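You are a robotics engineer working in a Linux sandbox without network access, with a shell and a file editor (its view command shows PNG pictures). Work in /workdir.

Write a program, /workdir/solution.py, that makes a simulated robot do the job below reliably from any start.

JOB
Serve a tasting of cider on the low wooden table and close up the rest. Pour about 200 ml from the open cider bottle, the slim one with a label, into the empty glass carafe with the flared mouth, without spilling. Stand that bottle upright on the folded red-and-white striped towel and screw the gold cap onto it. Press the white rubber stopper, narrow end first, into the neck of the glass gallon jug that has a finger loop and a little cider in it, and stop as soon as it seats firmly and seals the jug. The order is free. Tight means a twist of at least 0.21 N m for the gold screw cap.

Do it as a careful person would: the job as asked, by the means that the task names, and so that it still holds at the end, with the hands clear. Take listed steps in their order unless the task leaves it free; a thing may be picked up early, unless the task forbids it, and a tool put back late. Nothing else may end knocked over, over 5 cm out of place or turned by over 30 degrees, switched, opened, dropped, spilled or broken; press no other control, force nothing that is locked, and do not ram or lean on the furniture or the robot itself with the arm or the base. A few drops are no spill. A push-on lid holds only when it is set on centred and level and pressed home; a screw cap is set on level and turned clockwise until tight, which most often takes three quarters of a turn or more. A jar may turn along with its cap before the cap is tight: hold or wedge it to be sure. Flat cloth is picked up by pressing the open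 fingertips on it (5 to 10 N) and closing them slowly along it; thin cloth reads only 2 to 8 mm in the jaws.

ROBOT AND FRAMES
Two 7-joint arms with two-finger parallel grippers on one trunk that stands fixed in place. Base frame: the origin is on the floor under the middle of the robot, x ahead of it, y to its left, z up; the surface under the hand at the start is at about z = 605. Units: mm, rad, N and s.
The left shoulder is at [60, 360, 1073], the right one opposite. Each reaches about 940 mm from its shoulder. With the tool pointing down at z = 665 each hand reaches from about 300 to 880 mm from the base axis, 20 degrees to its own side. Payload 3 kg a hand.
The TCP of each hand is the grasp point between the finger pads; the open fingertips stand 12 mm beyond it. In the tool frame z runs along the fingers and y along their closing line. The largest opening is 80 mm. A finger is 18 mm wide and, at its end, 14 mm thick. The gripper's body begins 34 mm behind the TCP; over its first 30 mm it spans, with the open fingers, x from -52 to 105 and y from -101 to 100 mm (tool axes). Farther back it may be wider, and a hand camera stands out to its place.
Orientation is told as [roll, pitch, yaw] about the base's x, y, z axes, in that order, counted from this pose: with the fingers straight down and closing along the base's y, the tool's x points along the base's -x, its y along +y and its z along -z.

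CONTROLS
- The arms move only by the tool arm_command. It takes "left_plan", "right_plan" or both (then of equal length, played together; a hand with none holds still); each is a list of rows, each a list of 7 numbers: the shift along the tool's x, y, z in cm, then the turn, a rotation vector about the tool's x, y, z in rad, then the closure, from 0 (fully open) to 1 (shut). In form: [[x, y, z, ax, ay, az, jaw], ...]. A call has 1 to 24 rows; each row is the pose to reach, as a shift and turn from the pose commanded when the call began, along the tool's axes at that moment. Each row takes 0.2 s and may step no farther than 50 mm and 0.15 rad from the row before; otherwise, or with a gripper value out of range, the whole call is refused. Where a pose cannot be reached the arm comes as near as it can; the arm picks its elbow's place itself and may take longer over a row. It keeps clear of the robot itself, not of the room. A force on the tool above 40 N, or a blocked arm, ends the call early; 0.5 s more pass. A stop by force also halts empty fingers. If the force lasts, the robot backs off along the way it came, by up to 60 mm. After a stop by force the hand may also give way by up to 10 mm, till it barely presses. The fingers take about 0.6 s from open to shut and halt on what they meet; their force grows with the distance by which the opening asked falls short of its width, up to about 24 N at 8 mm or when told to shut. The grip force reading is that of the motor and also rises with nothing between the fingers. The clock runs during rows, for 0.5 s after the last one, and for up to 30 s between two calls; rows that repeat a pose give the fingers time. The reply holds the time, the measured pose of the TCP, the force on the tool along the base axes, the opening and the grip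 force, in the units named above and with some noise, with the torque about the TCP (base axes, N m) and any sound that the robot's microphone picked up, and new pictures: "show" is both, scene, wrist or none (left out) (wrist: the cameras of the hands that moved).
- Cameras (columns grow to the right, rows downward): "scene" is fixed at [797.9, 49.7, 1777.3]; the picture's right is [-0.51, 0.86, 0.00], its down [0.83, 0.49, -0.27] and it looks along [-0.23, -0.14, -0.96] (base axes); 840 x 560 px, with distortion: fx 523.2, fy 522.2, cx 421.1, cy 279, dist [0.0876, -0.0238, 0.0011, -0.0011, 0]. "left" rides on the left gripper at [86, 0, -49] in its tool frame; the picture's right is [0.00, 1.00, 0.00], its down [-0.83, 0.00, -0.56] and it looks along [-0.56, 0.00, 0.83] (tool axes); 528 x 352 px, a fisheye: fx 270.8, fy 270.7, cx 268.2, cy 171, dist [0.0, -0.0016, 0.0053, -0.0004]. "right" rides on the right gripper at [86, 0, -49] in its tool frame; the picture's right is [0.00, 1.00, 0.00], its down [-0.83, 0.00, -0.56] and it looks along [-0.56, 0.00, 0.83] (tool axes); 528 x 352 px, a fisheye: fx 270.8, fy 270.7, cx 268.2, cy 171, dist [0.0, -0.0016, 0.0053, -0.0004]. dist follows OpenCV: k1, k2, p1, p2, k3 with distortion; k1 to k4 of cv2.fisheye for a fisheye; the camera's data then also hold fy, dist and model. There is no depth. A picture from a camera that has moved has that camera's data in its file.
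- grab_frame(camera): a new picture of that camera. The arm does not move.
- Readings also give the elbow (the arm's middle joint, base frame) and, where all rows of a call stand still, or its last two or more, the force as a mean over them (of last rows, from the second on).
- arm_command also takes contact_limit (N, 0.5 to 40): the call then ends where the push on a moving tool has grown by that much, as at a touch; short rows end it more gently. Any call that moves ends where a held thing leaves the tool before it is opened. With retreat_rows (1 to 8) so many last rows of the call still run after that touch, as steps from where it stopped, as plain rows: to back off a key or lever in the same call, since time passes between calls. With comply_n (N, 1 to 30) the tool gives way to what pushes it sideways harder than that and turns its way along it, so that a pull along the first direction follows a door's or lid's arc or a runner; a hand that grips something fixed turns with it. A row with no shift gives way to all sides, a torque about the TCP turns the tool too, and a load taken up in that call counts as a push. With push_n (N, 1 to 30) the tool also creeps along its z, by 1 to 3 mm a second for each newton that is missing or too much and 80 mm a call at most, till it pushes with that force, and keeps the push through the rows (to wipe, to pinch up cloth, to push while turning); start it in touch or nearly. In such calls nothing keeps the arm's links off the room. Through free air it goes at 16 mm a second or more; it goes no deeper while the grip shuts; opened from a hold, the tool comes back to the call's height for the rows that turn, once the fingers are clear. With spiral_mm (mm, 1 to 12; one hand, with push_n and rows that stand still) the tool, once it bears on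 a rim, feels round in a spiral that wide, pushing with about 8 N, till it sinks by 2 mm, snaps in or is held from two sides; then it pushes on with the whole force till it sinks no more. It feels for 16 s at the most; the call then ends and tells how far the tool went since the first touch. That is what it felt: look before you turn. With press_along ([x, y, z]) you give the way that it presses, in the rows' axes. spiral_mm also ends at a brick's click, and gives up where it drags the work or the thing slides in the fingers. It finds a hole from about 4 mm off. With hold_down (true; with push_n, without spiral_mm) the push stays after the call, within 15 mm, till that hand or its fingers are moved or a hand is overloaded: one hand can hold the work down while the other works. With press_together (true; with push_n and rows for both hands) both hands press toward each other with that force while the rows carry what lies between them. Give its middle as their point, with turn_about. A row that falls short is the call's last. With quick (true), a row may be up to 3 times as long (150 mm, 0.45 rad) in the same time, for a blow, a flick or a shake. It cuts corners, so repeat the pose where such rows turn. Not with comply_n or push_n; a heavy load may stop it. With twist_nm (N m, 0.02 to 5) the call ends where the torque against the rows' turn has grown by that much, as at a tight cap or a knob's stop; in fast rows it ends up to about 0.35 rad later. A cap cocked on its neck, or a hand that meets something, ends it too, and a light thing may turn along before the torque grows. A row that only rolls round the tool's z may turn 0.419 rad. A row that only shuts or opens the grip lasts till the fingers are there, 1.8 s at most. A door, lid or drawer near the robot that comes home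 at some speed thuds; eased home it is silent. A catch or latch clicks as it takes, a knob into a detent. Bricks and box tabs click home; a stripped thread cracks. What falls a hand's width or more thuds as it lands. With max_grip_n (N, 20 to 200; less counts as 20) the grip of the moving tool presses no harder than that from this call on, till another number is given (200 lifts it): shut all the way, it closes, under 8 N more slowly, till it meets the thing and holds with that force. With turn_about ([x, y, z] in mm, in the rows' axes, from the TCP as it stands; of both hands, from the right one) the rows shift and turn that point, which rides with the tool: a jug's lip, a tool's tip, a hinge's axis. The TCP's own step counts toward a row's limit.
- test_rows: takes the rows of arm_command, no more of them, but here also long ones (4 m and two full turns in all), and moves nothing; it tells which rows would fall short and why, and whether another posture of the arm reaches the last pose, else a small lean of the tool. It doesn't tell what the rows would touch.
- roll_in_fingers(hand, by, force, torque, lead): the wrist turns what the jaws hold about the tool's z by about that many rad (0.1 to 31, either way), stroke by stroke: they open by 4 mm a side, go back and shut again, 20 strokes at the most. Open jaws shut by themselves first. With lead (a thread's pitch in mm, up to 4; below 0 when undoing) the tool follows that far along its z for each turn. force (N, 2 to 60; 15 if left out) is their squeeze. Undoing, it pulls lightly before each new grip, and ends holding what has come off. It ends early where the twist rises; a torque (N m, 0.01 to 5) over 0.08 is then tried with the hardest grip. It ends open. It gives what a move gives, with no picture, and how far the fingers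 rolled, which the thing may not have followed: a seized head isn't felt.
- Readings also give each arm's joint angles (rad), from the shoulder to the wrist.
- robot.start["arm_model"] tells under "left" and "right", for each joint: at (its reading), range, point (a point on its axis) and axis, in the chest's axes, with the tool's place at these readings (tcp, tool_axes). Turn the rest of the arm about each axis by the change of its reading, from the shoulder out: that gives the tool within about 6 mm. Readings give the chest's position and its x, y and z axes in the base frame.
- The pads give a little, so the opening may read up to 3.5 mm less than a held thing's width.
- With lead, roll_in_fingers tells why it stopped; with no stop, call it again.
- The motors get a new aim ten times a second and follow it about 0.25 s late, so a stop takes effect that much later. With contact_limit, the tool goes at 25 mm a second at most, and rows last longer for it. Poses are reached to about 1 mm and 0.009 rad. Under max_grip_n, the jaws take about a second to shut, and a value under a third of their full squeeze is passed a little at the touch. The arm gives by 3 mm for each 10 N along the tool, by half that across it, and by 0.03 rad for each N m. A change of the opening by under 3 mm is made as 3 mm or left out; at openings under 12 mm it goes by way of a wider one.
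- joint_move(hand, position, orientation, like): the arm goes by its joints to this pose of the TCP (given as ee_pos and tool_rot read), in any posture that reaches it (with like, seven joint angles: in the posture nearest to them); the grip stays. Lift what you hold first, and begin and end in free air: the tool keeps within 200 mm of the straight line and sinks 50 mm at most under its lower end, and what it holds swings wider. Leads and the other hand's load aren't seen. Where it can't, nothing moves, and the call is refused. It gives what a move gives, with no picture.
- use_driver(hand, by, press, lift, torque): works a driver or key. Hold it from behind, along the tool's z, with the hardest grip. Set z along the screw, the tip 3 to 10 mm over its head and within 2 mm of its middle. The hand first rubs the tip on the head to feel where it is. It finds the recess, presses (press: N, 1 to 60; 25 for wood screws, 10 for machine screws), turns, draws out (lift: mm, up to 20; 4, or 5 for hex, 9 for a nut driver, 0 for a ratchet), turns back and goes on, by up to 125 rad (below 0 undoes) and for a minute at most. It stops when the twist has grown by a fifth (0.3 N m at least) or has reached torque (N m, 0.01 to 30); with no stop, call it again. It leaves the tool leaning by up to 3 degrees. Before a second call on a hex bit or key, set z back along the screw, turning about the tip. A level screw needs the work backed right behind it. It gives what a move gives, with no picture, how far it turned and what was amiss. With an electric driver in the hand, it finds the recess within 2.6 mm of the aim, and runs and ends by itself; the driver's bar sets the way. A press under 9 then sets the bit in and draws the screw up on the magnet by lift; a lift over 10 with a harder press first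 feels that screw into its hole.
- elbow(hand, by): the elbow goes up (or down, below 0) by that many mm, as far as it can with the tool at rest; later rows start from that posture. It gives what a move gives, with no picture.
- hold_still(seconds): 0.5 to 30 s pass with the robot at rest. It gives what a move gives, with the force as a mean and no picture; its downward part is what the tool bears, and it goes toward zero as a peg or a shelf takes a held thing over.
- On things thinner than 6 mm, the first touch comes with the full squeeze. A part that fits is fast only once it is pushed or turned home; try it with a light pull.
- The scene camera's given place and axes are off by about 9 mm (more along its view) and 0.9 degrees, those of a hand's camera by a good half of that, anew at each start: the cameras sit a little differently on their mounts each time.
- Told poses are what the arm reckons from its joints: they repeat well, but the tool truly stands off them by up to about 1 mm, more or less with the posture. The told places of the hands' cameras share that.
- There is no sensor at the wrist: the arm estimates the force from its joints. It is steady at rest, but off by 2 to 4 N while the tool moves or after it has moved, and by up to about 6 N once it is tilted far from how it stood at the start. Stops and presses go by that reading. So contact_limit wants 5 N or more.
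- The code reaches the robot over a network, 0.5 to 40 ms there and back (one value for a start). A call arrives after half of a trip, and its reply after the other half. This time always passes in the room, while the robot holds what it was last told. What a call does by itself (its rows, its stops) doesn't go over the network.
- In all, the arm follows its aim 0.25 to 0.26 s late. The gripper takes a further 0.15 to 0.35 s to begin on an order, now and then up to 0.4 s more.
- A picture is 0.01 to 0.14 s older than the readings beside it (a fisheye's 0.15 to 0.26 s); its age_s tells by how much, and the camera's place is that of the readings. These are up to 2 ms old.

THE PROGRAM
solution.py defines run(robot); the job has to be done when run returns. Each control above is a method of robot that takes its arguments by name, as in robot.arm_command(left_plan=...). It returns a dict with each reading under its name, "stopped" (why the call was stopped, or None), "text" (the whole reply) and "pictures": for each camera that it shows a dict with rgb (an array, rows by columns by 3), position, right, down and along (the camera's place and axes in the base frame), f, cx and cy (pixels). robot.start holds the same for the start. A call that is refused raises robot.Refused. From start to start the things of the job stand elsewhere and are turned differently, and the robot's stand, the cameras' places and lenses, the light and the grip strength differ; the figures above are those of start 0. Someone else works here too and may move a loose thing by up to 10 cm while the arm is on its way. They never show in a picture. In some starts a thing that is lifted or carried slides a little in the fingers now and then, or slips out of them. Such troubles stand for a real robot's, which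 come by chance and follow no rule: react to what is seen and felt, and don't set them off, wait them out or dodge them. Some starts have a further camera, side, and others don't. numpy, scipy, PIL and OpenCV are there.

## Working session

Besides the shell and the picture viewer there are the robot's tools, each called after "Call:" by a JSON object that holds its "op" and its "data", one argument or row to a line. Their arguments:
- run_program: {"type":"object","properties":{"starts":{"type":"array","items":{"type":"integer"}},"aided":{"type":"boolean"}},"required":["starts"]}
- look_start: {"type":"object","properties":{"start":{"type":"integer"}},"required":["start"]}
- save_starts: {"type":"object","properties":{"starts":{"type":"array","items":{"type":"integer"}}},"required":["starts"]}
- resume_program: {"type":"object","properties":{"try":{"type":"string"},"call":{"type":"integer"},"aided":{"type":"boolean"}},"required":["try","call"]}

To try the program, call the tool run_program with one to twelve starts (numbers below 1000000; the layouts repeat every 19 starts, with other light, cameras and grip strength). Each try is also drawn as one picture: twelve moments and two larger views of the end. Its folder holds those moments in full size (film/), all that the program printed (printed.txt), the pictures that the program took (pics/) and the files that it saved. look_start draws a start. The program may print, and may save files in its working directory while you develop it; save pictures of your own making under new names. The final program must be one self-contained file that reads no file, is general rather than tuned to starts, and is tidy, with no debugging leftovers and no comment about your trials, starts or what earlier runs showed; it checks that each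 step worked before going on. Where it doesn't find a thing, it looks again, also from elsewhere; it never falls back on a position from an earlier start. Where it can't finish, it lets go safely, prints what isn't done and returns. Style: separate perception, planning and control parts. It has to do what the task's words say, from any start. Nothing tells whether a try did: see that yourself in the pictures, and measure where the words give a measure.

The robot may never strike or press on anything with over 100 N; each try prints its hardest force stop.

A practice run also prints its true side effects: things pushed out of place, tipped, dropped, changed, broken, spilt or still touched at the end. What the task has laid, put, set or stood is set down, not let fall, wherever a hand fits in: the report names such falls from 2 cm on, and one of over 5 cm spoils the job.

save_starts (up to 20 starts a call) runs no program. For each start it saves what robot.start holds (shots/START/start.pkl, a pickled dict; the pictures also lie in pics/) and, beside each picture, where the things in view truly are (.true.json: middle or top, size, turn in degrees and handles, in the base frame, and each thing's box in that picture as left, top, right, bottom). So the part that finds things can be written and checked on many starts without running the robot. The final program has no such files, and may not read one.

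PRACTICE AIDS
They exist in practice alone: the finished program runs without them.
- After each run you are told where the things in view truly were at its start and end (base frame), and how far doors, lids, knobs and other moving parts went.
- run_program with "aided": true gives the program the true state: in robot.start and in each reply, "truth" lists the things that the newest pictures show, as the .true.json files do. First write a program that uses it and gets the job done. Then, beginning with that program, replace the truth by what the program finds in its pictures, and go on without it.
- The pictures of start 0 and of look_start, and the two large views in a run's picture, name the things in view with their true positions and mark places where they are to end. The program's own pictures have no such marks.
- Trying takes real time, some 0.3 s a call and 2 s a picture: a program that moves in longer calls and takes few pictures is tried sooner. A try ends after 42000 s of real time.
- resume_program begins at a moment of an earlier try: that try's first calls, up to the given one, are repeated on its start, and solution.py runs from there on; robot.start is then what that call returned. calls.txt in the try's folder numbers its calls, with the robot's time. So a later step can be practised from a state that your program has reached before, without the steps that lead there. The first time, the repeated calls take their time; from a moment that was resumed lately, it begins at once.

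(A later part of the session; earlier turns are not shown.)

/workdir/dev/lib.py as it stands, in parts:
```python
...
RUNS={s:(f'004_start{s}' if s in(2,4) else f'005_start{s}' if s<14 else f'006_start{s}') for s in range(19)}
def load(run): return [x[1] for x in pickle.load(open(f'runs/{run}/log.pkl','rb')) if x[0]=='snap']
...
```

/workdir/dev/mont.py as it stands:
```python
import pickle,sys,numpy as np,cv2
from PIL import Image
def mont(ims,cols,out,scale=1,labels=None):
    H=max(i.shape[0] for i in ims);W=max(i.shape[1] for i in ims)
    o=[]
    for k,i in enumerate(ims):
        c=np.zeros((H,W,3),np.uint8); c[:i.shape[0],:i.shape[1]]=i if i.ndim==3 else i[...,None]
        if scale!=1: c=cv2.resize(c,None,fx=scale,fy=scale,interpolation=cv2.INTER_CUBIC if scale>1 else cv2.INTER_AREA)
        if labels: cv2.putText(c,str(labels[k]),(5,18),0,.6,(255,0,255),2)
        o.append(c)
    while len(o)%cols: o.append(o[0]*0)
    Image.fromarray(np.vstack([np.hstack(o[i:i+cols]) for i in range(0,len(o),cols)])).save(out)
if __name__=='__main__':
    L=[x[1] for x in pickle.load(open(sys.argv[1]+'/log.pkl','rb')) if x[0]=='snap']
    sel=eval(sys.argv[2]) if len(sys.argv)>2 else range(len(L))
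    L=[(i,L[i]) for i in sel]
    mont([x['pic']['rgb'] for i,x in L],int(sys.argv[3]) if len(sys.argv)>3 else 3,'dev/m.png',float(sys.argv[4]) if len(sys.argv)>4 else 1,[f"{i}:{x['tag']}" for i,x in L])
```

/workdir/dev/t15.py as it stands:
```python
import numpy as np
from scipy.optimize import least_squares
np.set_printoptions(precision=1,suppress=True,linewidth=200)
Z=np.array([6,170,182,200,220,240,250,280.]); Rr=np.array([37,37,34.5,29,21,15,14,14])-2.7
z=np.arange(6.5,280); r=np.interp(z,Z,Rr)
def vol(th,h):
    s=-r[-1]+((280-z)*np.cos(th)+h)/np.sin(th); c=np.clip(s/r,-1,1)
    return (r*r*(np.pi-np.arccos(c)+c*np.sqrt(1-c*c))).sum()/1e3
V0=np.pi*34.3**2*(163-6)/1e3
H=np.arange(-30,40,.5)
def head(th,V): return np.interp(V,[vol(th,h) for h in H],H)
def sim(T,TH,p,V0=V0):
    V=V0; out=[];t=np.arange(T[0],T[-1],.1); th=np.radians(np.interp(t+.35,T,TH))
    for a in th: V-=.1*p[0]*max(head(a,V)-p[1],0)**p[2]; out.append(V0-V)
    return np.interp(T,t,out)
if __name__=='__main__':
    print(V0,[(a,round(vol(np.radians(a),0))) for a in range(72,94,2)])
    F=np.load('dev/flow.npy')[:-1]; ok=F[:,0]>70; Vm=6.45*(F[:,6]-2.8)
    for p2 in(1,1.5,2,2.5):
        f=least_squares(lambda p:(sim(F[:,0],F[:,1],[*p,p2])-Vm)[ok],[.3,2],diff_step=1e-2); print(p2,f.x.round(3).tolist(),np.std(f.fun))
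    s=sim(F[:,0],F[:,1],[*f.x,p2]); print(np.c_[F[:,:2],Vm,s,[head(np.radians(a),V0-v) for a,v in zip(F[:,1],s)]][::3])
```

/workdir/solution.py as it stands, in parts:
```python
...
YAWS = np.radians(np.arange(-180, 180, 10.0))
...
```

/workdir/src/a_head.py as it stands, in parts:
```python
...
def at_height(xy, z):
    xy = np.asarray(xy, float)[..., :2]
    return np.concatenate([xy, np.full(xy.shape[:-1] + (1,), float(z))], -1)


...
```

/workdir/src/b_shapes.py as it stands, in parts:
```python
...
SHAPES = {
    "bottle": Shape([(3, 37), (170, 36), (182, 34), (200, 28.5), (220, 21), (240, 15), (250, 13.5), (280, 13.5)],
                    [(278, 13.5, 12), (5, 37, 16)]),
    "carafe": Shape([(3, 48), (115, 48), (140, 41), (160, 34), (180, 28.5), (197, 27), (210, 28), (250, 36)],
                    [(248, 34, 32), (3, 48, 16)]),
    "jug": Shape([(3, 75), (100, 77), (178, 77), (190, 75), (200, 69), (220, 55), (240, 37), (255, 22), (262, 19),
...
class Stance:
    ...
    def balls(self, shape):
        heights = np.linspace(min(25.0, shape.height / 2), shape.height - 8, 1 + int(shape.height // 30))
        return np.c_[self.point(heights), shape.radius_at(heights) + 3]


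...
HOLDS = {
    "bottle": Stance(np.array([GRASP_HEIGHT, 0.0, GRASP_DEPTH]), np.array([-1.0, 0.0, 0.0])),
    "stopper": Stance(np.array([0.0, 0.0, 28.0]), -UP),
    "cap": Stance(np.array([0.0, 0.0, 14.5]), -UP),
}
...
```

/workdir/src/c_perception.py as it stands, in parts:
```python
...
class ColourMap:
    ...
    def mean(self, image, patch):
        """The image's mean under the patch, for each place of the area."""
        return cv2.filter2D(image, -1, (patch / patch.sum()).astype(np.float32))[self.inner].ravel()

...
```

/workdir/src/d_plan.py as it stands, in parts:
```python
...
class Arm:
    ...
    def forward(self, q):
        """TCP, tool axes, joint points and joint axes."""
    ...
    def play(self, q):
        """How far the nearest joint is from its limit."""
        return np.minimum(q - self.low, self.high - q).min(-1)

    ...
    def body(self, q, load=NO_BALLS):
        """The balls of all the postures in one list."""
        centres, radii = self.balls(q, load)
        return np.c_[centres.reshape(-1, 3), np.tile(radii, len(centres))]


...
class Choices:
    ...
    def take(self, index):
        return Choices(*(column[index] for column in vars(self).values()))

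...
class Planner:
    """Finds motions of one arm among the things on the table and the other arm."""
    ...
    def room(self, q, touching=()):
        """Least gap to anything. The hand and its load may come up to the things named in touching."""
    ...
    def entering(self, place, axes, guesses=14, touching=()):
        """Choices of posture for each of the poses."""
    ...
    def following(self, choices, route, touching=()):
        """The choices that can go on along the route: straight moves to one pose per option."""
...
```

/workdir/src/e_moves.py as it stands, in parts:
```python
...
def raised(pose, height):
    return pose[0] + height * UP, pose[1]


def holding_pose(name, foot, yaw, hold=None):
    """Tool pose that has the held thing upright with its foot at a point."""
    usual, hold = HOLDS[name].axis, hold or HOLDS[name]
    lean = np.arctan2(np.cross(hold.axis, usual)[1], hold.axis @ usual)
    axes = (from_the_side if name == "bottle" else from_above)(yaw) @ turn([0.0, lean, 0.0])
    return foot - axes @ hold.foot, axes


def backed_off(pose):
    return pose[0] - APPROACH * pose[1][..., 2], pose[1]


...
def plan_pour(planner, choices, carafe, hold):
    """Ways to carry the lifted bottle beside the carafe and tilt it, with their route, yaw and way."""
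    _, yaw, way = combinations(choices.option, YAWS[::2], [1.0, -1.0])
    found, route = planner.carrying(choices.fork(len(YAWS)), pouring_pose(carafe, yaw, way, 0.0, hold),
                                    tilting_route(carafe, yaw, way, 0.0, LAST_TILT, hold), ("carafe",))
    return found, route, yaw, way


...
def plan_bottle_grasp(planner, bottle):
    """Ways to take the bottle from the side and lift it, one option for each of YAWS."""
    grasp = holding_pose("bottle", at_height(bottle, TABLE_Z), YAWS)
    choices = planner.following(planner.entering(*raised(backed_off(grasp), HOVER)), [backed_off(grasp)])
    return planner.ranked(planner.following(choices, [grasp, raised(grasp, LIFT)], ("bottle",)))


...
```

View /workdir/dev/m.png

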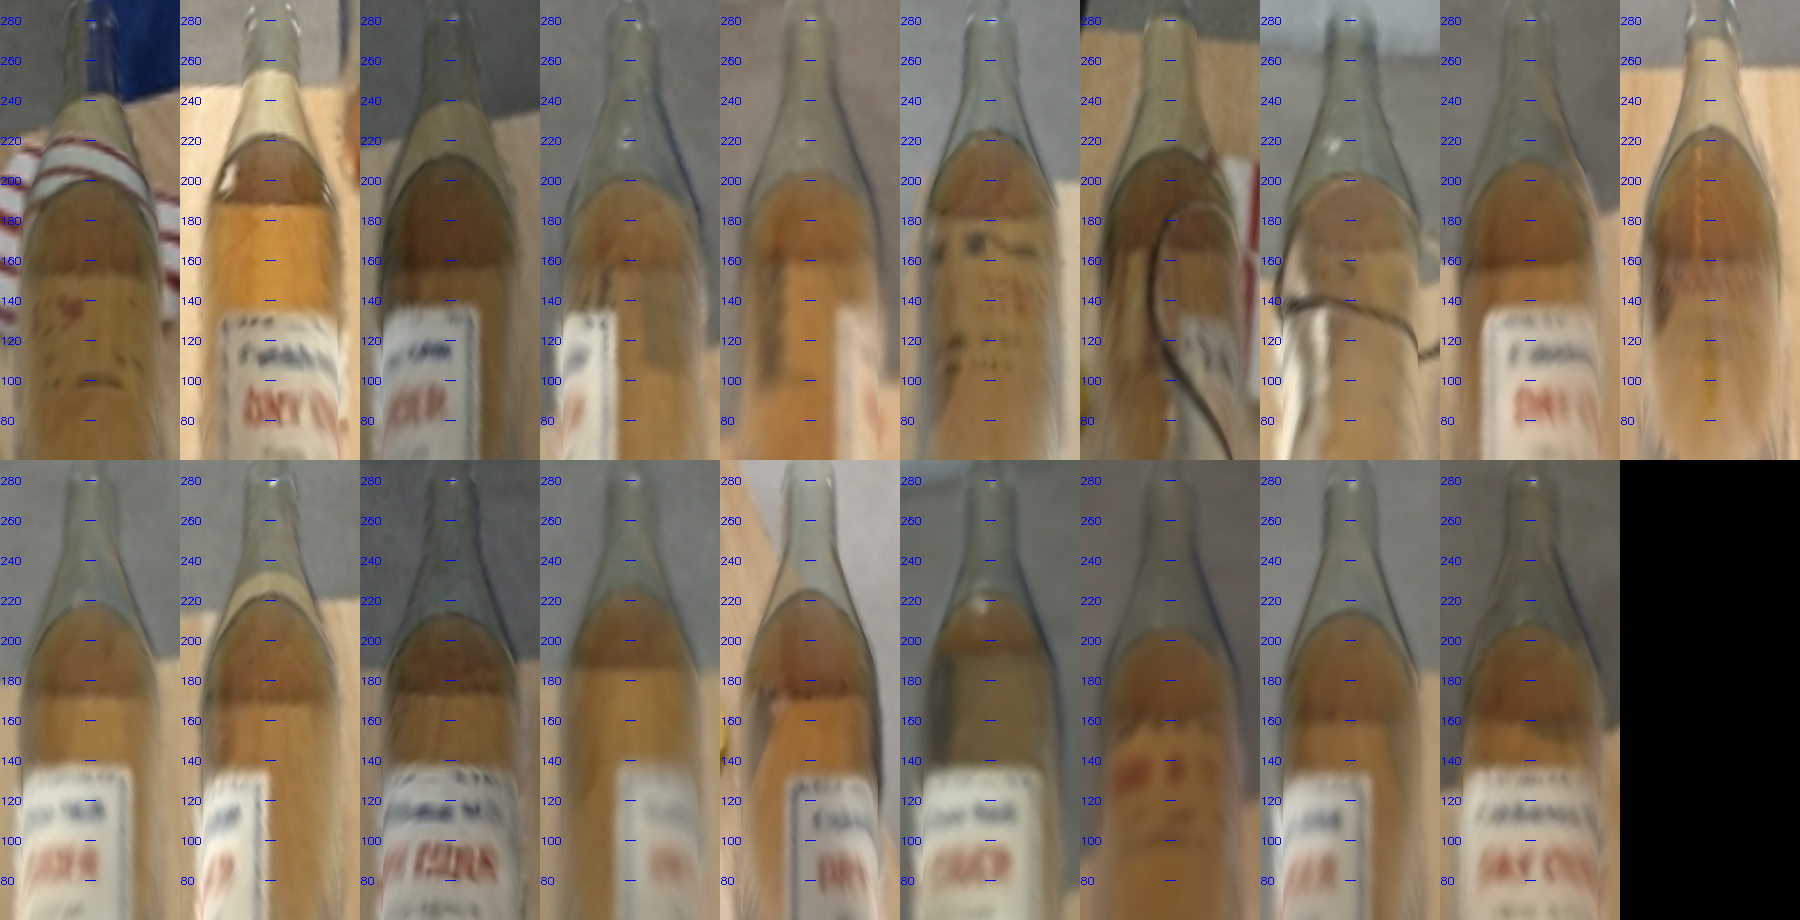

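```bash
cd /workdir && cat > dev/v6.py <<'EOF'
import numpy as np,sys
sys.path.insert(0,'dev')
from t15 import vol
from scipy.interpolate import RegularGridInterpolator as RG
TH=np.arange(60,100.1,1); H=np.arange(-40,40,1.); VV=np.arange(200,760,5.)
HT=RG((TH,VV),np.array([np.interp(VV,[vol(np.radians(t),h) for h in H],H) for t in TH]))
rng=np.random.default_rng(0)
def trial(P,V0,k,h0,ex,verbose=False):
    t=0;th=73.;act=73.;V=V0;out=[];hist=[];peak=0
    def adv(aim,dur):
        nonlocal t,V,act,peak
        a0=act; aim=aim+rng.normal()*.2
        for i in range(int(round(dur/.05))):
            s=np.clip((i*.05-.15)/max(dur-.45,.25),0,1); act=a0+(aim-a0)*s
            q=k*max(HT((max(act,60),V))-h0,0)**ex; V-=q*.05; t+=.05; out.append(V0-V); peak=max(peak,q)
    def see():
        v=out[max(len(out)-11,0)]   # picture age + fall time
        return max(0,(v if v>45 else v*v/45)+rng.normal()*(7 if v>15 else 2))
    while th<96:
        adv(th,.75); hist.append((t,see())); T,W=np.array(hist[-P['n']:]).T
        flow,v=np.polyfit(T-t,W,1) if len(T)>2 else (0,0)
        flow=max(flow,0)
        if verbose: print(round(t,1),round(th,1),round(V0-V),round(v),round(flow,1))
        if v+P['lead']*flow+3>=200: break
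        if v<12: th+=P['ramp']
        else:
            wanted=np.clip((200-v)/P['T'],P['lo'],P['hi'])
            th+=np.clip(.75*(flow/42+P['g']*(wanted-flow)),-.5,.6)
    ts=t; adv(70,1.5); adv(70,1)
    return V0-V,ts,peak
if __name__=='__main__':
  for P in [dict(n=6,lead=1.1,ramp=.8,T=5,lo=7,hi=16,g=.02),dict(n=6,lead=1.1,ramp=.8,T=4,lo=8,hi=18,g=.035),dict(n=5,lead=1.1,ramp=1.,T=4,lo=8,hi=18,g=.035),dict(n=7,lead=1.0,ramp=1.,T=4,lo=8,hi=18,g=.025),dict(n=6,lead=1.0,ramp=1.2,T=4,lo=8,hi=18,g=.025)]:
    R=[]
    for i in range(40):
        k,h0,ex=[(.4,0,1.5),(.52,-5,1),(1.,0,1.5),(.25,0,1.5)][i%4]
        R.append(trial(P,rng.uniform(535,690),k,h0,ex))
    R=np.array(R); print(P,'V',R[:,0].mean().round(),R[:,0].std().round(1),R[:,0].min().round(),R[:,0].max().round(),'t',R[:,1].mean().round(1),R[:,1].max().round(),'Q',R[:,2].mean().round(),R[:,2].max().round())
  trial(P,580,.4,0,1.5,True)
EOF
python3 dev/v6.py
```

```text
{'n': 6, 'lead': 1.1, 'ramp': 0.8, 'T': 5, 'lo': 7, 'hi': 16, 'g': 0.02} V 197.0 6.8 181.0 213.0 t 23.9 30.0 Q 17.0 27.0
{'n': 6, 'lead': 1.1, 'ramp': 0.8, 'T': 4, 'lo': 8, 'hi': 18, 'g': 0.035} V 193.0 7.3 170.0 207.0 t 22.4 29.0 Q 19.0 31.0
{'n': 5, 'lead': 1.1, 'ramp': 1.0, 'T': 4, 'lo': 8, 'hi': 18, 'g': 0.035} V 195.0 8.5 171.0 207.0 t 19.8 26.0 Q 20.0 39.0
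{'n': 7, 'lead': 1.0, 'ramp': 1.0, 'T': 4, 'lo': 8, 'hi': 18, 'g': 0.025} V 197.0 7.7 178.0 212.0 t 20.0 26.0 Q 20.0 37.0
{'n': 6, 'lead': 1.0, 'ramp': 1.2, 'T': 4, 'lo': 8, 'hi': 18, 'g': 0.025} V 198.0 6.1 187.0 209.0 t 18.0 23.0 Q 23.0 44.0
0.8 73.0 0 0 0
1.5 74.2 0 0 0
2.2 75.4 0 0 0.0
3.0 76.6 0 0 0.0
3.7 77.8 0 1 0.4
4.5 79.0 0 1 0.2
5.2 80.2 0 0 0.0
6.0 81.4 0 1 0.1
6.7 82.6 2 2 0.6
7.5 83.8 7 2 0.3
8.2 85.0 16 2 0.3
9.0 86.2 29 11 3.5
9.8 87.4 44 19 6.1
10.5 87.7 60 36 11.1
11.3 88.1 76 63 19.1
12.0 88.4 92 84 22.9
12.8 88.7 107 94 20.7
13.5 89.0 122 109 20.9
14.3 89.3 138 125 20.1
15.0 89.7 154 146 21.3
15.8 89.9 169 168 24.8
16.5 90.0 181 183 24.9
```

```bash
cd /workdir && cat > dev/v7.py <<'EOF'
from lib import *
PP={**pickle.load(open('dev/P0.pkl','rb')),**pickle.load(open('dev/P1.pkl','rb'))}
H=HOLDS['bottle']; LOAD=H.balls(SHAPES['bottle'])
s=0
P=PP[s]; P.pop('stopper'); print(P); X=[x for x in load(RUNS[s]) if x['tag'].startswith('sv')]
qR=np.array(X[0]['state']['right_joint angles']); qL=np.array(X[-1]['state']['left_joint angles']); t=time.time()
other=ARMS['right'].body(qR); pl=Planner(ARMS['left'],qL,P,other); rest={k:v for k,v in P.items() if k!='bottle'}; p2=Planner(ARMS['left'],qL,rest,other,LOAD)
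g=plan_bottle_grasp(pl,P['bottle']); print(len(g))
print(np.c_[np.degrees(YAWS[g.option]),g.room,g.play,p2.room(g.last),g.last])
for k in range(len(g)):
    c=g.take([k]); c.room[:]=c.play[:]=np.inf
    p,a=ARMS['left'].forward(c.last)[:2]
    up=p2.following(c,[(p[0]+[0,0,290],a[0])])
    f,route,yaw,way=plan_pour(p2,c,P['carafe'],H)
    print(k,len(up),up.room,up.play,len(f))
EOF
python3 dev/v7.py
```

```text
{'carboy': array([ 968.75, -120.5 ]), 'jug': array([ 466.25, -342.75]), 'carafe': array([627.25,  -2.75]), 'bottle': array([743.,  26.]), 'towel': array([806., 204.]), 'cap': array([451.39,  28.36])}
0
[]
```

```bash
cd /workdir && cat > dev/v7.py <<'EOF'
from lib import *
PP={**pickle.load(open('dev/P0.pkl','rb')),**pickle.load(open('dev/P1.pkl','rb'))}
H=HOLDS['bottle']; LOAD=H.balls(SHAPES['bottle'])
s=0
P=PP[s]; P.pop('stopper'); print(P); X=[x for x in load(RUNS[s]) if x['tag'].startswith('sv')]
qR=np.array(X[0]['state']['right_joint angles']); qL=np.array(X[-1]['state']['left_joint angles']); t=time.time()
import lib
lib.LEAST_ROOM=-100
for h,q,o in(('left',qL,ARMS['right'].body(qR)),('right',qR,ARMS['left'].body(qL))):
  pl=Planner(ARMS[h],q,P,o)
  Y=np.radians(np.arange(-180,180,5.)); G=holding_pose('bottle',at_height(P['bottle'],605),Y)
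  for nm,pose in(('grasp',G),('pre',backed_off(G)),('hover',raised(backed_off(G),200))):
    c=pl.entering(*pose,40,('bottle',)); print(h,nm,[(int(np.degrees(Y[o]).round()),int(c.room[c.option==o].max()),float(c.play[c.option==o].max().round(2))) for o in np.unique(c.option) if c.room[c.option==o].max()>-15])
EOF
python3 dev/v7.py; cat dev/plan0.py | head -40
```

```text
{'carboy': array([ 968.75, -120.5 ]), 'jug': array([ 466.25, -342.75]), 'carafe': array([627.25,  -2.75]), 'bottle': array([743.,  26.]), 'towel': array([806., 204.]), 'cap': array([451.39,  28.36])}
left grasp [(-95, 8, 0.22), (-90, 10, 0.31), (-85, 12, 0.37), (-80, 6, 0.42), (-75, -1, 0.47), (-70, -10, 0.5)]
left pre [(-95, 2, 0.24), (-90, 2, 0.34), (-85, 2, 0.42), (-80, 2, 0.48), (-75, 2, 0.53), (-70, 4, 0.57), (-65, 9, 0.61), (-60, 15, 0.63), (-55, 8, 0.63), (-50, 1, 0.53), (-45, -8, 0.42)]
left hover [(-110, 105, 0.3), (-105, 114, 0.54), (-100, 109, 0.7), (-95, 105, 0.78), (-90, 100, 0.85), (-85, 96, 0.91), (-80, 91, 0.97), (-75, 87, 1.01), (-70, 83, 1.01), (-65, 80, 0.9), (-60, 74, 0.81), (-55, 67, 0.66), (-50, 62, 0.55), (-45, 55, 0.37), (-40, 46, 0.27), (-15, -2, 0.23), (-10, -12, 0.34), (40, -8, 0.15), (45, 2, 0.15), (50, 12, 0.19), (55, 21, 0.15)]
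right grasp []
right pre [(70, -14, 0.55), (75, -4, 0.51), (80, 4, 0.46), (85, 6, 0.4), (90, -5, 0.32)]
right hover [(-50, 62, 0.19), (-45, 55, 0.19), (-40, 46, 0.17), (-35, 37, 0.15), (40, -8, 0.16), (45, 1, 0.27), (50, 11, 0.46), (55, 21, 0.59), (60, 31, 0.75), (65, 40, 0.87), (70, 42, 0.97), (75, 30, 0.98), (80, 18, 0.95), (85, 6, 0.89), (90, -5, 0.83)]
import sys; sys.path.insert(0,'dev')
from kin import *
import kin, json
np.set_printoptions(precision=2,suppress=True,linewidth=200)
det=pickle.load(open('dev/det.pkl','rb'))
def side(yaw,roll=0.):
    yaw,roll=np.broadcast_arrays(np.atleast_1d(yaw),roll); z=np.c_[np.cos(yaw),np.sin(yaw),0*yaw]; x=np.tile([0,0,-1.],(len(yaw),1))
    return np.stack([x,np.cross(z,x),z],-1)@Rot.from_rotvec(roll[:,None]*[0,0,1]).as_matrix()
def follow(c,q,way,obs,sd,held=False):
    cl=np.full(len(q),1e3); mg=np.full(len(q),9.)
    for p,R in way:
        p0,Ra,_,_=c.fk(q); p=np.broadcast_to(p,p0.shape); w=Rot.from_matrix(Ra.transpose(0,2,1)@R).as_rotvec()
        n=int(max(np.linalg.norm(p-p0,axis=1).max()/30,np.linalg.norm(w,axis=1).max()/.12))+1
        for k in np.arange(1,n+1)/n:
            Rk=Ra@Rot.from_rotvec(w*k).as_matrix(); q0=q
            for _ in range(2): dq,e=c.step(q,p0+(p-p0)*k,Rk); q=q+dq
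            cl=np.minimum(cl,clear(c,q,sd,obs)); m=np.minimum(q-c.lim[:,0],c.lim[:,1]-q); m[:,3]=np.minimum(m[:,3],q[:,3]-.55)
            mg=np.minimum(mg,m.min(1)); mg[(np.abs(e).max(1)>5e-3)|(np.abs(q-q0).max(1)>.5)]=-1
    return q,cl,mg
from t8 import truth
if __name__=='__main__':
  for s in range(19):
    st=pickle.load(open(f'shots/{s}/start.pkl','rb')); c=Chain(st,'left'); T=truth(s); cb=det[s,'carboy']+[-22,22]
    obs=[(*T['carafe'],49,855),(*T['jug'],80,910),(*cb,125,1040),(-600,0,790,745)]
    yaw=np.radians(np.arange(-170,91,10.)); bo=np.r_[T['bottle'],735]
    out=''
    for flip in(0,np.pi):
        R=side(yaw,flip); pre=bo-70*R[:,:,2]; hov=pre*[1,1,0]+[0,0,1050]
        if flip==0:
            q=np.tile([0,-.4,0,2.3,0,1.25,0],(len(yaw),1)); q,cl,mg=follow(c,q,[(hov,R),(pre,R),(bo,R),(bo+[0,0,60],R)],obs,-1)
            out+='cart '+''.join('#' if a>10 and b>.15 else '.' if b>.15 else ' ' for a,b in zip(cl,mg))+'|'
        t=''
        for i in range(len(yaw)):
            Q=solve(c,bo,R[i],30)
            if not len(Q): t+=' '; continue
            q,cl,mg=follow(c,Q,[(pre[i],R[i]),(pre[i]+[0,0,200],R[i])],obs,-1); t+='#' if ((cl>10)&(mg>.15)).any() else '.' if (mg>.15).any() else ' '
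        out+=t+'|'
    print(f'{s:2d}',out,T['bottle'],flush=True)
```

```bash
cd /workdir && ls runs/009_start16 && tail -40 runs/009_start16/printed.txt | cut -c1-220; tail -12 runs/016_start16/calls.txt | cut -c1-200; tail -32 runs/017_start16/calls.txt | cut -c1-200; tail -22 runs/017_start16/printed.txt | cut -c1-420
```

```text
calls.txt
film
film.png
log.pkl
pics
printed.txt
solution.py
[([656.0, -215.0, 915.0], 1, [898.0, 932.0])]
p0 [656.0, -214.7, 926.8] [-0.8, -0.3, 2.3] 38.1 []
p1 [656.0, -214.7, 926.7] [-1.8, -0.6, 4.3] 38.1 []
p2 [655.9, -214.8, 926.6] [-2.8, -0.8, 6.3] 38.1 []
p3 [655.9, -214.8, 926.6] [-3.4, -1.0, 8.4] 38.1 []
p4 [655.9, -214.8, 926.6] [-4.3, -1.3, 10.2] 38.1 []
p5 [655.9, -214.8, 926.5] [-4.9, -1.4, 12.1] 38.1 []
p6 [656.0, -214.8, 926.5] [-5.6, -1.8, 14.1] 38.1 []
p7 [656.0, -214.9, 926.4] [-6.4, -1.9, 15.9] 38.1 []
p8 [656.1, -214.9, 926.4] [-7.1, -2.1, 17.8] 38.1 []
p9 [656.1, -215.0, 926.3] [-6.8, -2.0, 17.8] 38.1 []
p10 [656.0, -215.1, 925.3] [-4.8, -1.9, 17.8] 38.1 ['heard: snap']
p11 [656.0, -215.1, 925.3] [-8.2, -2.1, 20.5] 38.1 []
p12 [656.0, -215.1, 925.2] [-8.4, -2.1, 22.1] 38.1 []
[([656.0, -215.0, 914.0], 0, [897.0, 931.0])]
open [655.9, -215.1, 925.2] [-0.7, 0.4, -0.1] 79.9 []
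[([656.0, -215.0, 914.0], 0, [897.0, 930.0])]
STOP  stopped in row 8 (right hand): the force on the tool changed by as much as was asked; the commanded pose now lies on the row's line, as far along as the tool got
touch2 [655.9, -214.5, 942.2] [-0.1, 0.5, 0.9] 0.0 []
p0 [655.9, -214.5, 942.1] [-1.5, 0.2, 4.4] 0.0 []
p1 [655.9, -214.5, 942.1] [-2.8, 0.0, 8.2] 0.0 []
p2 [656.0, -214.5, 942.1] [-4.2, -0.6, 12.0] 0.0 []
p3 [656.0, -214.5, 942.1] [-5.8, -1.0, 15.9] 0.0 []
p4 [656.0, -214.5, 942.1] [-7.2, -1.4, 19.5] 0.0 []
p5 [655.9, -214.5, 942.1] [-8.5, -1.8, 23.5] 0.0 []
p6 [656.0, -214.5, 942.1] [-9.7, -2.2, 27.3] 0.0 []
p7 [656.3, -214.4, 942.2] [-10.6, -2.5, 30.8] 0.0 []
p8 [656.6, -214.7, 942.3] [-11.5, -2.6, 34.4] 0.0 []
STOP  stopped in row 1 (right hand): the force on the tool passed its limit at 40 N (the readings are from after the stop); the commanded pose is now the measured one
p9 [657.8, -214.9, 942.3] [-1.0, 0.4, 4.1] 0.7 ['stops so far: 1, the hardest at 40 N']
p10 [657.7, -214.9, 942.3] [-0.2, 0.6, 7.5] 0.7 ['stops so far: 1, the hardest at 40 N']
p11 [657.7, -214.9, 942.3] [-1.4, 0.1, 11.4] 0.7 ['stops so far: 1, the hardest at 40 N']
p12 [657.7, -214.9, 942.2] [-2.7, -0.2, 15.1] 0.7 ['stops so far: 1, the hardest at 40 N']
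p13 [657.7, -214.9, 942.2] [-3.9, -0.7, 18.8] 0.7 ['stops so far: 1, the hardest at 40 N']
p14 [657.7, -214.9, 942.2] [-5.4, -0.9, 22.5] 0.7 ['stops so far: 1, the hardest at 40 N']
p15 [657.7, -214.9, 942.2] [-6.5, -1.6, 26.4] 0.7 ['stops so far: 1, the hardest at 40 N']
p16 [657.7, -214.9, 942.2] [-8.0, -1.7, 30.2] 0.7 ['stops so far: 1, the hardest at 40 N']
p17 [657.6, -214.8, 942.2] [-9.4, -2.1, 34.1] 0.7 ['stops so far: 1, the hardest at 40 N']
p18 [657.6, -214.8, 942.2] [-11.1, -2.6, 37.8] 0.7 ['stops so far: 1, the hardest at 40 N']
[([656.0, -215.0, 914.0], 0, [897.0, 930.0])]
214 172.8 s hold_still
215 172.8 s grab_frame
216 180.2 s roll_in_fingers
217 180.2 s grab_frame
218 195.4 s roll_in_fingers
219 195.4 s grab_frame
220 217.8 s roll_in_fingers
221 217.8 s grab_frame
222 241.4 s roll_in_fingers
223 241.4 s grab_frame
224 254.4 s roll_in_fingers
225 254.4 s grab_frame
[2.5, 0] True [573.1 139.7 898.3]
    ["right joints allow a turn about the tool's z of: [3.491, -2.793]", 'the right tool went since the first touch: [-2.4, 1.1, -9.7]', 'stopped in row 5 (right hand): it sank and bears again, or is held from two sides; the commanded pose is now the measured one'] {'stopped': 'stopped in row 5 (right hand): it sank and bears again, or is held from two sides; the commanded pose is now the measured one', "right joints
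spiral [571.3 141.2 888.4] 31.4 F [ 0.1 -0.1  0.4] [-0.11 -0.04  0.03] L [-1.3  0.8 -5.6] [ 0.15 -0.1   0.28] j7 -1.178 [([572.0, 142.0, 883.0], 78.0, 0, [875.0, 891.0])] [([572.0, 141.0, 745.0], 147.0, 0, [605.0, 885.0])]
  up None 31.4
[0, -2.5] True [571.  138.  898.4]
    ["right joints allow a turn about the tool's z of: [3.491, -2.793]", 'the right tool went since the first touch: [0.3, 2.7, -9.8]', 'stopped in row 5 (right hand): it sank and bears again, or is held from two sides; the commanded pose is now the measured one'] {'stopped': 'stopped in row 5 (right hand): it sank and bears again, or is held from two sides; the commanded pose is now the measured one', "right joints 
spiral [571.9 140.9 888.4] 31.4 F [-0.4  1.8  1.1] [-0.16  0.04  0.06] L [-0.7 -0.2 -8.2] [0.15 0.01 0.01] j7 -1.171 [([572.0, 141.0, 883.0], 78.0, 0, [875.0, 891.0])] [([572.0, 141.0, 745.0], 147.0, 0, [605.0, 885.0])]
  up None 31.4
[-3, 3] True [568.7 143.  898.3]
    ["right joints allow a turn about the tool's z of: [3.491, -2.793]", 'the right tool went since the first touch: [2.5, -2.9, -9.6]', 'stopped in row 5 (right hand): it sank and bears again, or is held from two sides; the commanded pose is now the measured one'] {'stopped': 'stopped in row 5 (right hand): it sank and bears again, or is held from two sides; the commanded pose is now the measured one', "right joints
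spiral [571.4 140.3 888.7] 31.4 F [-0.1 -0.2  1.5] [ 0.   -0.03  0.06] L [-1.3 -1.  -6.9] [ 0.   -0.06  0.03] j7 -1.169 [([572.0, 140.0, 883.0], 79.0, 0, [875.0, 892.0])] [([572.0, 141.0, 745.0], 147.0, 0, [605.0, 885.0])]
  up None 31.4
    ["right joints allow a turn about the tool's z of: [3.491, -2.793]", 'the right tool went since the first touch: [1.1, 1.5, -9.8]', 'stopped in row 5 (right hand): it sank and bears again, or is held from two sides; the commanded pose is now the measured one'] {'stopped': 'stopped in row 5 (right hand): it sank and bears again, or is held from two sides; the commanded pose is now the measured one', "right joints 
spiral [572.1 141.8 888.5] 31.4 F [-0.3 -1.6 -0.5] [ 0.07 -0.2  -0.01] L [ 0.5  0.6 -6.1] [ 0.07  0.06 -0.2 ] j7 -1.148 [([572.0, 142.0, 883.0], 79.0, 0, [875.0, 891.0])] [([573.0, 142.0, 745.0], 147.0, 0, [605.0, 885.0])]
    ['fingers rolled: 4.102', 'strokes: 4', 'stopped: the twist at the wrist rose to the torque asked for'] {'stopped': 'the twist at the wrist rose to the torque asked for', 'fingers rolled': 4.102, 'strokes': 4}
roll0.15 [572.6 141.7 885.7] 48.8 F [-0.7 -0.1  0.6] [-0.05 -0.01 -0.06] L [ 0.3  0.5 -6.8] [ 0.22 -0.07  0.02] j7 -0.749 [([573.0, 142.0, 880.0], -176.0, 0, [872.0, 888.0])] [([573.0, 142.0, 745.0], 147.0, 0, [605.0, 885.0])]
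    ['fingers rolled: 0.035', 'strokes: 2', 'stopped: the twist at the wrist rose to the torque asked for'] {'stopped': 'the twist at the wrist rose to the torque asked for', 'fingers rolled': 0.035, 'strokes': 2}
roll0.22 [572.3 142.  885.1] 48.5 F [ 0.1 -0.2 -0.3] [-0.06  0.1   0.05] L [-1.4  1.7 -5.9] [0.36 0.02 0.04] j7 -0.646 [([573.0, 142.0, 880.0], 180.0, 0, [872.0, 888.0])] [([573.0, 142.0, 745.0], 147.0, 0, [605.0, 885.0])]
    ['fingers rolled: 0.035', 'strokes: 2', 'stopped: the twist at the wrist rose to the torque asked for'] {'stopped': 'the twist at the wrist rose to the torque asked for', 'fingers rolled': 0.035, 'strokes': 2}
roll0.3 [572.8 143.1 885. ] 48.5 F [ 0.   0.2 -0.1] [-0.08 -0.04  0.01] L [ 0.   1.  -5.3] [ 0.2  -0.11 -0.08] j7 -0.501 [([573.0, 142.0, 880.0], 172.0, 0, [872.0, 888.0])] [([573.0, 142.0, 745.0], 147.0, 0, [605.0, 885.0])]
    ['fingers rolled: 5.079', 'strokes: 4', 'stopped: the twist at the wrist rose to the torque asked for'] {'stopped': 'the twist at the wrist rose to the torque asked for', 'fingers rolled': 5.079, 'strokes': 4}
roll0.4 [570.9 143.2 884.1] 48.5 F [-0.7 -0.2  1. ] [ 0.09 -0.1  -0.05] L [-1.3  0.1 -5.3] [ 0.27  0.01 -0.25] j7 1.389 [([572.0, 142.0, 880.0], 167.0, 0, [872.0, 888.0])] [([572.0, 142.0, 745.0], 147.0, 0, [605.0, 885.0])]tail: cannot open 'runs/017_start16/calls.txt' for reading: No such file or directory
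```

```bash
cd /workdir && cat dev/exp1.py | head -60; cat dev/base.py | head -70; tail -30 runs/008_start16/printed.txt | cut -c1-220
```

```text
def run(robot):
    try: go(robot)
    finally: save()
def go(robot):
    rig=Rig(robot); A=np.array
    P=dict(bottle=A([573,240.]),carafe=A([566,-33.]),jug=A([656,-215.]),towel=A([754,259.]),carboy=A([967,-119.]),cap=A([450,30.]),stopper=A([430,-130.]))
    rig.go('right',[(A([400,-480,1150.]),TOOL_DOWN)])
    pl=mk(rig,'left',P); t=time.time()
    g,R=bottle_pose(P['bottle'],TABLE_Z,YAWS); pre=g-R[...,2]*APPROACH; hov=pre+[0,0,200]
    ch=pl.following(pl.following(pl.entering(hov,R),[(pre,R)]),[(g,R),(g+[0,0,LIFT],R)],('bottle',)); ch=pl.ranked(ch); ch=ch.take(np.arange(min(len(ch),30)))
    rest={k:v for k,v in P.items() if k!='bottle'}; pl2=mk(rig,'left',rest,BOTTLE_HOLD.balls(SHAPES['bottle']))
    i,yaw,way=combinations(np.arange(len(ch)),YAWS[::2],[1.,-1.]); c2=ch.take(i); c2.option=np.arange(len(i))
    c2=pl2.following(c2,[pouring_pose(P['carafe'],yaw,way,0)]); c2=pl2.following(c2,tilting_route(P['carafe'],yaw,way,0,LAST_TILT),('carafe',))
    print(len(ch),len(c2),time.time()-t)
    o=enter(rig,'left',pl,c2); k=ch.option[i[o]]; yaw,way=yaw[o],way[o]; print(np.degrees([YAWS[k],yaw]),way)
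    rig.go('left',[(hov[k],R[k])]); snap(rig,'left','hov'); rig.go('left',[(pre[k],R[k])],within=.6); snap(rig,'left','pre'); rig.rest(); print('f',rig.force('left'))
    print(rig.glide('left',[(g[k],R[k])],speed=25,contact_limit=7)); rig.go('left',[(g[k],R[k])],within=.6); snap(rig,'left','at')
    print('w',rig.grip('left',0),rig.force('left'),rig.readings['left_grip_force']); snap(rig,'left','grip')
    rig.go('left',[(g[k]+[0,0,LIFT],R[k])],speed=60); rig.rest(); print('w',rig.opening('left'),rig.force('left'),rig.torque('left')); r=snap(rig,'left','lift'); print([t for t in r['truth'] if 'bottle' in t['name']])
    rig.go('left',[pouring_pose(P['carafe'],yaw,way,0)],speed=100,spin=.4)
    rig.go('left',tilting_route(P['carafe'],yaw,way,0,TILT_OVER_MOUTH),speed=80,spin=.25)
    az,el,d=combinations(YAWS,[.3,.45,.6],[290.,350]); tg=at_height(P['carafe'],TABLE_Z+60)
    eye=tg+d[:,None]*(heading(az)*np.cos(el)[:,None]+UP*np.sin(el)[:,None]); p,Rw=looking(eye,tg,UP)
    pl=mk(rig,'right',rest); o=enter(rig,'right',pl,pl.entering(p,Rw,6),20*el+d/20); print(np.degrees(az[o]),el[o],d[o]); rig.go('right',[(p[o],Rw[o])]); rig.rest()
    r=snap(rig,'right','empty'); print([t for t in r['truth'] if 'bottle' in t['name']]); snap(rig,'scene','s'); snap(rig,'left','l')
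    th=55
    for n in [62,66,68,70,72,73,74,75,76,77,78,78,78,78,78,78,79,80,80,80,80,80]:
        rig.glide('left',[pouring_pose(P['carafe'],yaw,way,np.radians(n))],spin=.1)
        r=snap(rig,'right',f'p{n}'); print(n,rig.readings['clock'],np.degrees(np.arccos(-rig.pose('left')[1][2,0])).round(2),rig.force('left'),extra(rig),[(t['tilt'],{k:v for k,v in t.items() if k not in('name','centre','size','yaw','tilt','foot_top_z')}) for t in r['truth'] if 'bottle' in t['name'] or 'cara' in t['name']])
    rig.go('left',tilting_route(P['carafe'],yaw,way,np.radians(80),0),speed=80,spin=.3); rig.rest(); snap(rig,'right','done'); print('w',rig.opening('left'),rig.force('left'),rig.torque('left'))
import numpy as np, pickle, time, cv2
from scipy.spatial.transform import Rotation as Rot
R0=np.diag([-1.,1,-1])
def unit(v):
    v=np.asarray(v,float); return v/np.linalg.norm(v)
def rot(v): return Rot.from_rotvec(v).as_matrix()
def rotvec(R): return Rot.from_matrix(R).as_rotvec()
def rpy_to_R(a): return Rot.from_euler('xyz',a).as_matrix()@R0
def R_to_rpy(R): return Rot.from_matrix(R@R0.T).as_euler('xyz')
CAMP=np.array([86,0,-48.]); CAMR=np.array([[0,1,0],[-.826,0,-.564],[-.564,0,.826]]).T
def look_pose(eye,target,down_hint):
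    a=unit(np.array(target,float)-eye); d=np.array(down_hint,float); d=unit(d-a*(a@d)); r=np.cross(d,a)
    R=Rot.from_matrix(np.c_[r,d,a]@CAMR.T).as_matrix()
    return np.array(eye)-R@CAMP,R
class Bot:
    def __init__(s,robot):
        s.r=robot; s.last=robot.start; s.jaw={'left':0.,'right':0.}; s.log=[]
    def pose(s,h): return np.array(s.last[h+'_ee_pos']),rpy_to_R(s.last[h+'_tool_rot'])
    def q(s,h): return np.array(s.last[h+'_joint angles'])
    def note(s,rep,tag=''):
        s.last=rep; s.log.append((tag,{k:v for k,v in rep.items() if k!='pictures'}))
        if rep['stopped']: print('STOP',tag,rep['stopped'])
        return rep
    def move(s,h,p,R=None,step=40,astep=0.12,tag='',**kw):
        p0,Rc=s.pose(h)
        if R is None: R=Rc
        n=max(1,int(np.ceil(max(np.linalg.norm(p-p0)/step,np.linalg.norm(rotvec(Rc.T@R))/astep))))
        while n>0:
            p0,Rc=s.pose(h); d=Rc.T@(p-p0); w=rotvec(Rc.T@R); m=min(n,24)
            rows=[[*(d*k/n/10),*(w*k/n),s.jaw[h]] for k in range(1,m+1)]
            rep=s.note(s.r.arm_command(**{h+'_plan':[[float(x) for x in r] for r in rows]},**kw),tag); n-=m
            if rep['stopped']: break
        return rep
    def grip(s,h,c,**kw):
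        s.jaw[h]=c
        return s.note(s.r.arm_command(**{h+'_plan':[[0,0,0,0,0,0,c]]*3},**kw),'grip')
    def snap(s,c,tag=''):
        rep=s.r.grab_frame(camera=c); pic=dict(rep['pictures'][c])
        s.log.append(('snap',dict(tag=tag,cam=c,pic=pic,truth=rep.get('truth'),state={k:v for k,v in s.last.items() if k not in('pictures','truth')})))
        return rep
    def save(s): pickle.dump(s.log,open('log.pkl','wb'))
p2 [657.7, -215.4, 938.2] [-3.3, -0.5, 6.8] 38.1 []
p3 [657.6, -215.4, 938.2] [-4.1, -0.6, 8.7] 38.1 []
p4 [657.5, -215.4, 938.1] [-4.7, -0.7, 10.5] 38.1 []
p5 [657.5, -215.5, 938.1] [-5.5, -1.0, 12.4] 38.1 []
p6 [657.4, -215.5, 938.0] [-6.2, -1.3, 14.3] 38.1 []
p7 [657.2, -215.5, 937.9] [-7.1, -1.4, 16.1] 38.1 []
p8 [657.2, -215.4, 937.8] [-7.1, -1.3, 16.0] 38.1 []
p9 [657.6, -215.2, 937.8] [-8.7, -0.8, 18.1] 38.1 []
[([658.0, -215.0, 926.0], 2, [908.0, 944.0])]
open [658.4, -215.5, 938.0] [-1.0, 1.0, -0.4] 79.9 []
[([653.0, -214.0, 921.0], 26, [896.0, 946.0])]
STOP  stopped in row 3 (right hand): the force on the tool changed by as much as was asked; the commanded pose now lies on the row's line, as far along as the tool got
touch2 [657.7, -215.2, 955.6] [-1.7, -0.2, 0.3] 0.0 []
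p0 [657.8, -215.2, 955.4] [-1.2, 0.0, 2.8] 0.0 []
p1 [657.8, -215.2, 955.4] [-2.7, -0.5, 6.8] 0.0 []
p2 [658.0, -215.2, 955.3] [-3.3, -0.7, 8.6] 0.0 []
p3 [658.0, -215.2, 955.3] [-1.5, -0.8, 9.8] 0.0 []
p4 [658.1, -215.3, 955.2] [-2.9, -1.4, 13.3] 0.0 []
p5 [658.4, -216.2, 955.0] [-3.4, -3.2, 15.0] 0.0 []
p6 [659.5, -215.1, 954.4] [-0.5, -1.7, 16.2] 0.0 []
p7 [657.4, -215.1, 942.7] [0.7, -0.2, -0.4] 0.0 []
p8 [657.5, -215.1, 942.2] [0.8, 0.0, 0.2] 0.0 []
p9 [657.5, -215.2, 942.4] [-0.5, -0.4, 3.8] 0.0 []
p10 [657.5, -215.2, 942.4] [-1.1, -0.4, 5.7] 0.0 []
p11 [657.6, -215.1, 942.3] [-1.9, -0.5, 7.5] 0.0 []
p12 [657.6, -215.2, 942.3] [-3.5, -1.0, 11.3] 0.0 []
p13 [657.6, -215.1, 942.3] [-4.1, -1.1, 13.2] 0.0 []
p14 [657.7, -215.1, 942.3] [-5.4, -1.5, 17.0] 0.0 []
p15 [657.7, -215.1, 942.3] [-6.0, -1.7, 18.7] 0.0 []
[([656.0, -215.0, 914.0], 0, [897.0, 930.0])]
```

```bash
cd /workdir && cat runs/005_start3/solution.py | tail -32; tail -5 runs/005_start3/calls.txt; python3 - <<'EOF'
import pickle
L=pickle.load(open('/workdir/runs/005_start3/log.pkl','rb'))
x=[l for l in L if l[0]=='snap'][0][1]; print(x['truth']); print({k:v for k,v in x['pic'].items() if k!='rgb'})
EOF
```

```text
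HAND=[(0,y,z,31) for y in(-72,-36,0,36,72) for z in(-65,-75)]+[(0,y,-48,14) for y in (-85,-55,55,85)]+[(0,0,-125,46),(0,0,-165,46),(0,0,-207,50),(0,0,-240,48),(86,0,-54,24),(55,0,-80,14),(-38,0,-55,20)]+[(0,y,z,11) for y in(-48,48) for z in (2,-14,-30)]
HAND=np.array(HAND,float)
def spheres(c,q,side):
    t,R,P,A=c.fk(q); S,E,W=P[:,1],P[:,3],P[:,5]
    up=A[:,2]*np.sign(((E-S)*A[:,2]).sum(1))[:,None]; fo=A[:,4]*np.sign(((W-E)*A[:,4]).sum(1))[:,None]; lat=A[:,5]*side
    C=[(S+up*d,62) for d in(0,80,160,240)]+[(E+A[:,3]*d,60) for d in(-50,0,50)]+[(W-fo*d,60) for d in(320,260,210)]
    C+=[(W-fo*150+lat*55,42),(W-fo*100+lat*75,38),(W-fo*50+lat*80,40),(W+lat*72,54),(W+lat*10,56)]
    X=np.concatenate([np.stack([x for x,r in C],1),t[:,None]+HAND[:,:3]@R.transpose(0,2,1)],1)
    return X,np.r_[[r for x,r in C],HAND[:,3]]
def solve(c,p,R,n=60,seed=0):
    rng=np.random.default_rng(seed); lo,hi=c.lim[:,0]+.12,c.lim[:,1]-.12
    q=np.clip(np.array([0,.3,0,1.8,0,1.3,-.8])+rng.normal(size=(n,7))*[.6,.5,.6,.4,1.2,.6,1.5],lo,hi)
    for i in range(60):
        dq,e=c.step(q,p,R,1e-2 if i<30 else 1e-4); q=np.clip(q+dq*np.minimum(1,.5/np.abs(dq).max(1))[:,None],lo,hi)
    return q[np.abs(e).max(1)<1e-3]
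def clear(c,q,side,obs):
    X,r=spheres(c,q,side); d=X[...,2]-r-605
    for x,y,rad,top in obs:
        a=np.hypot(X[...,0]-x,X[...,1]-y)-rad; b=X[...,2]-top
        d=np.minimum(d,np.hypot(np.maximum(a,0),np.maximum(b,0))+np.minimum(np.maximum(a,b),0)-r)
    return d.min(1)
VIEWS=[((560,400,1150),(620,130,605),(0.3,-1,0)),((600,170,1130),(600,40,605),(-0.2,-1,0)),((400,230,1200),(660,60,605),(1,-.3,0)),((470,20,1160),(660,0,605),(1,0,0)),((420,-40,1130),(600,120,605),(.5,1,0))]
def run(robot):
    b=Bot(robot); PARK=np.array([400,480,1150.])
    b.move('right',PARK*[1,-1,1],R0)
    for h,sg in(('left',1),('right',-1)):
        M=np.array([1,sg,1.])
        for i,(e,t,d) in enumerate(VIEWS):
            b.move(h,*look_pose(e*M,t*M,d*M)); robot.hold_still(seconds=0.5); b.snap(h,f'sv{i}')
        b.move(h,PARK*M,R0)
    b.snap('scene','scene')
    b.save()
30 39.2 s arm_command
31 40.3 s hold_still
32 40.3 s grab_frame
33 43.2 s arm_command
34 43.3 s grab_frame
[{'name': 'dry cider bottle', 'centre': [610.0, 247.0, 745.0], 'size': [74.0, 74.0, 280.0], 'yaw': -122.0, 'tilt': 0, 'foot_top_z': [605.0, 885.0]}, {'name': 'carafe', 'centre': [637.0, -90.0, 730.0], 'size': [98.0, 98.0, 250.0], 'yaw': 177.0, 'tilt': 0, 'foot_top_z': [605.0, 855.0]}, {'name': 'folded tea towel', 'centre': [836.0, 193.0, 613.0], 'size': [158.0, 164.0, 17.0], 'yaw': 57.0, 'tilt': 0, 'foot_top_z': [605.0, 622.0]}, {'name': 'gallon jug with bung', 'centre': [648.0, -347.0, 757.0], 'size': [160.0, 156.0, 305.0], 'yaw': 166.0, 'tilt': 0, 'foot_top_z': [605.0, 910.0]}]
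{'position': array([ 559.6,  399.7, 1149.4]), 'right': array([ 0.9572,  0.2872, -0.0354]), 'down': array([ 0.2714, -0.8489,  0.4537]), 'along': array([ 0.1002, -0.4438, -0.8905]), 'f': 270.8, 'cx': 268.2, 'cy': 171.0, 'fy': 270.7, 'dist': array([ 0.    , -0.0016,  0.0053, -0.0004]), 'model': 'fisheye', 'age_s': 0.196}
```

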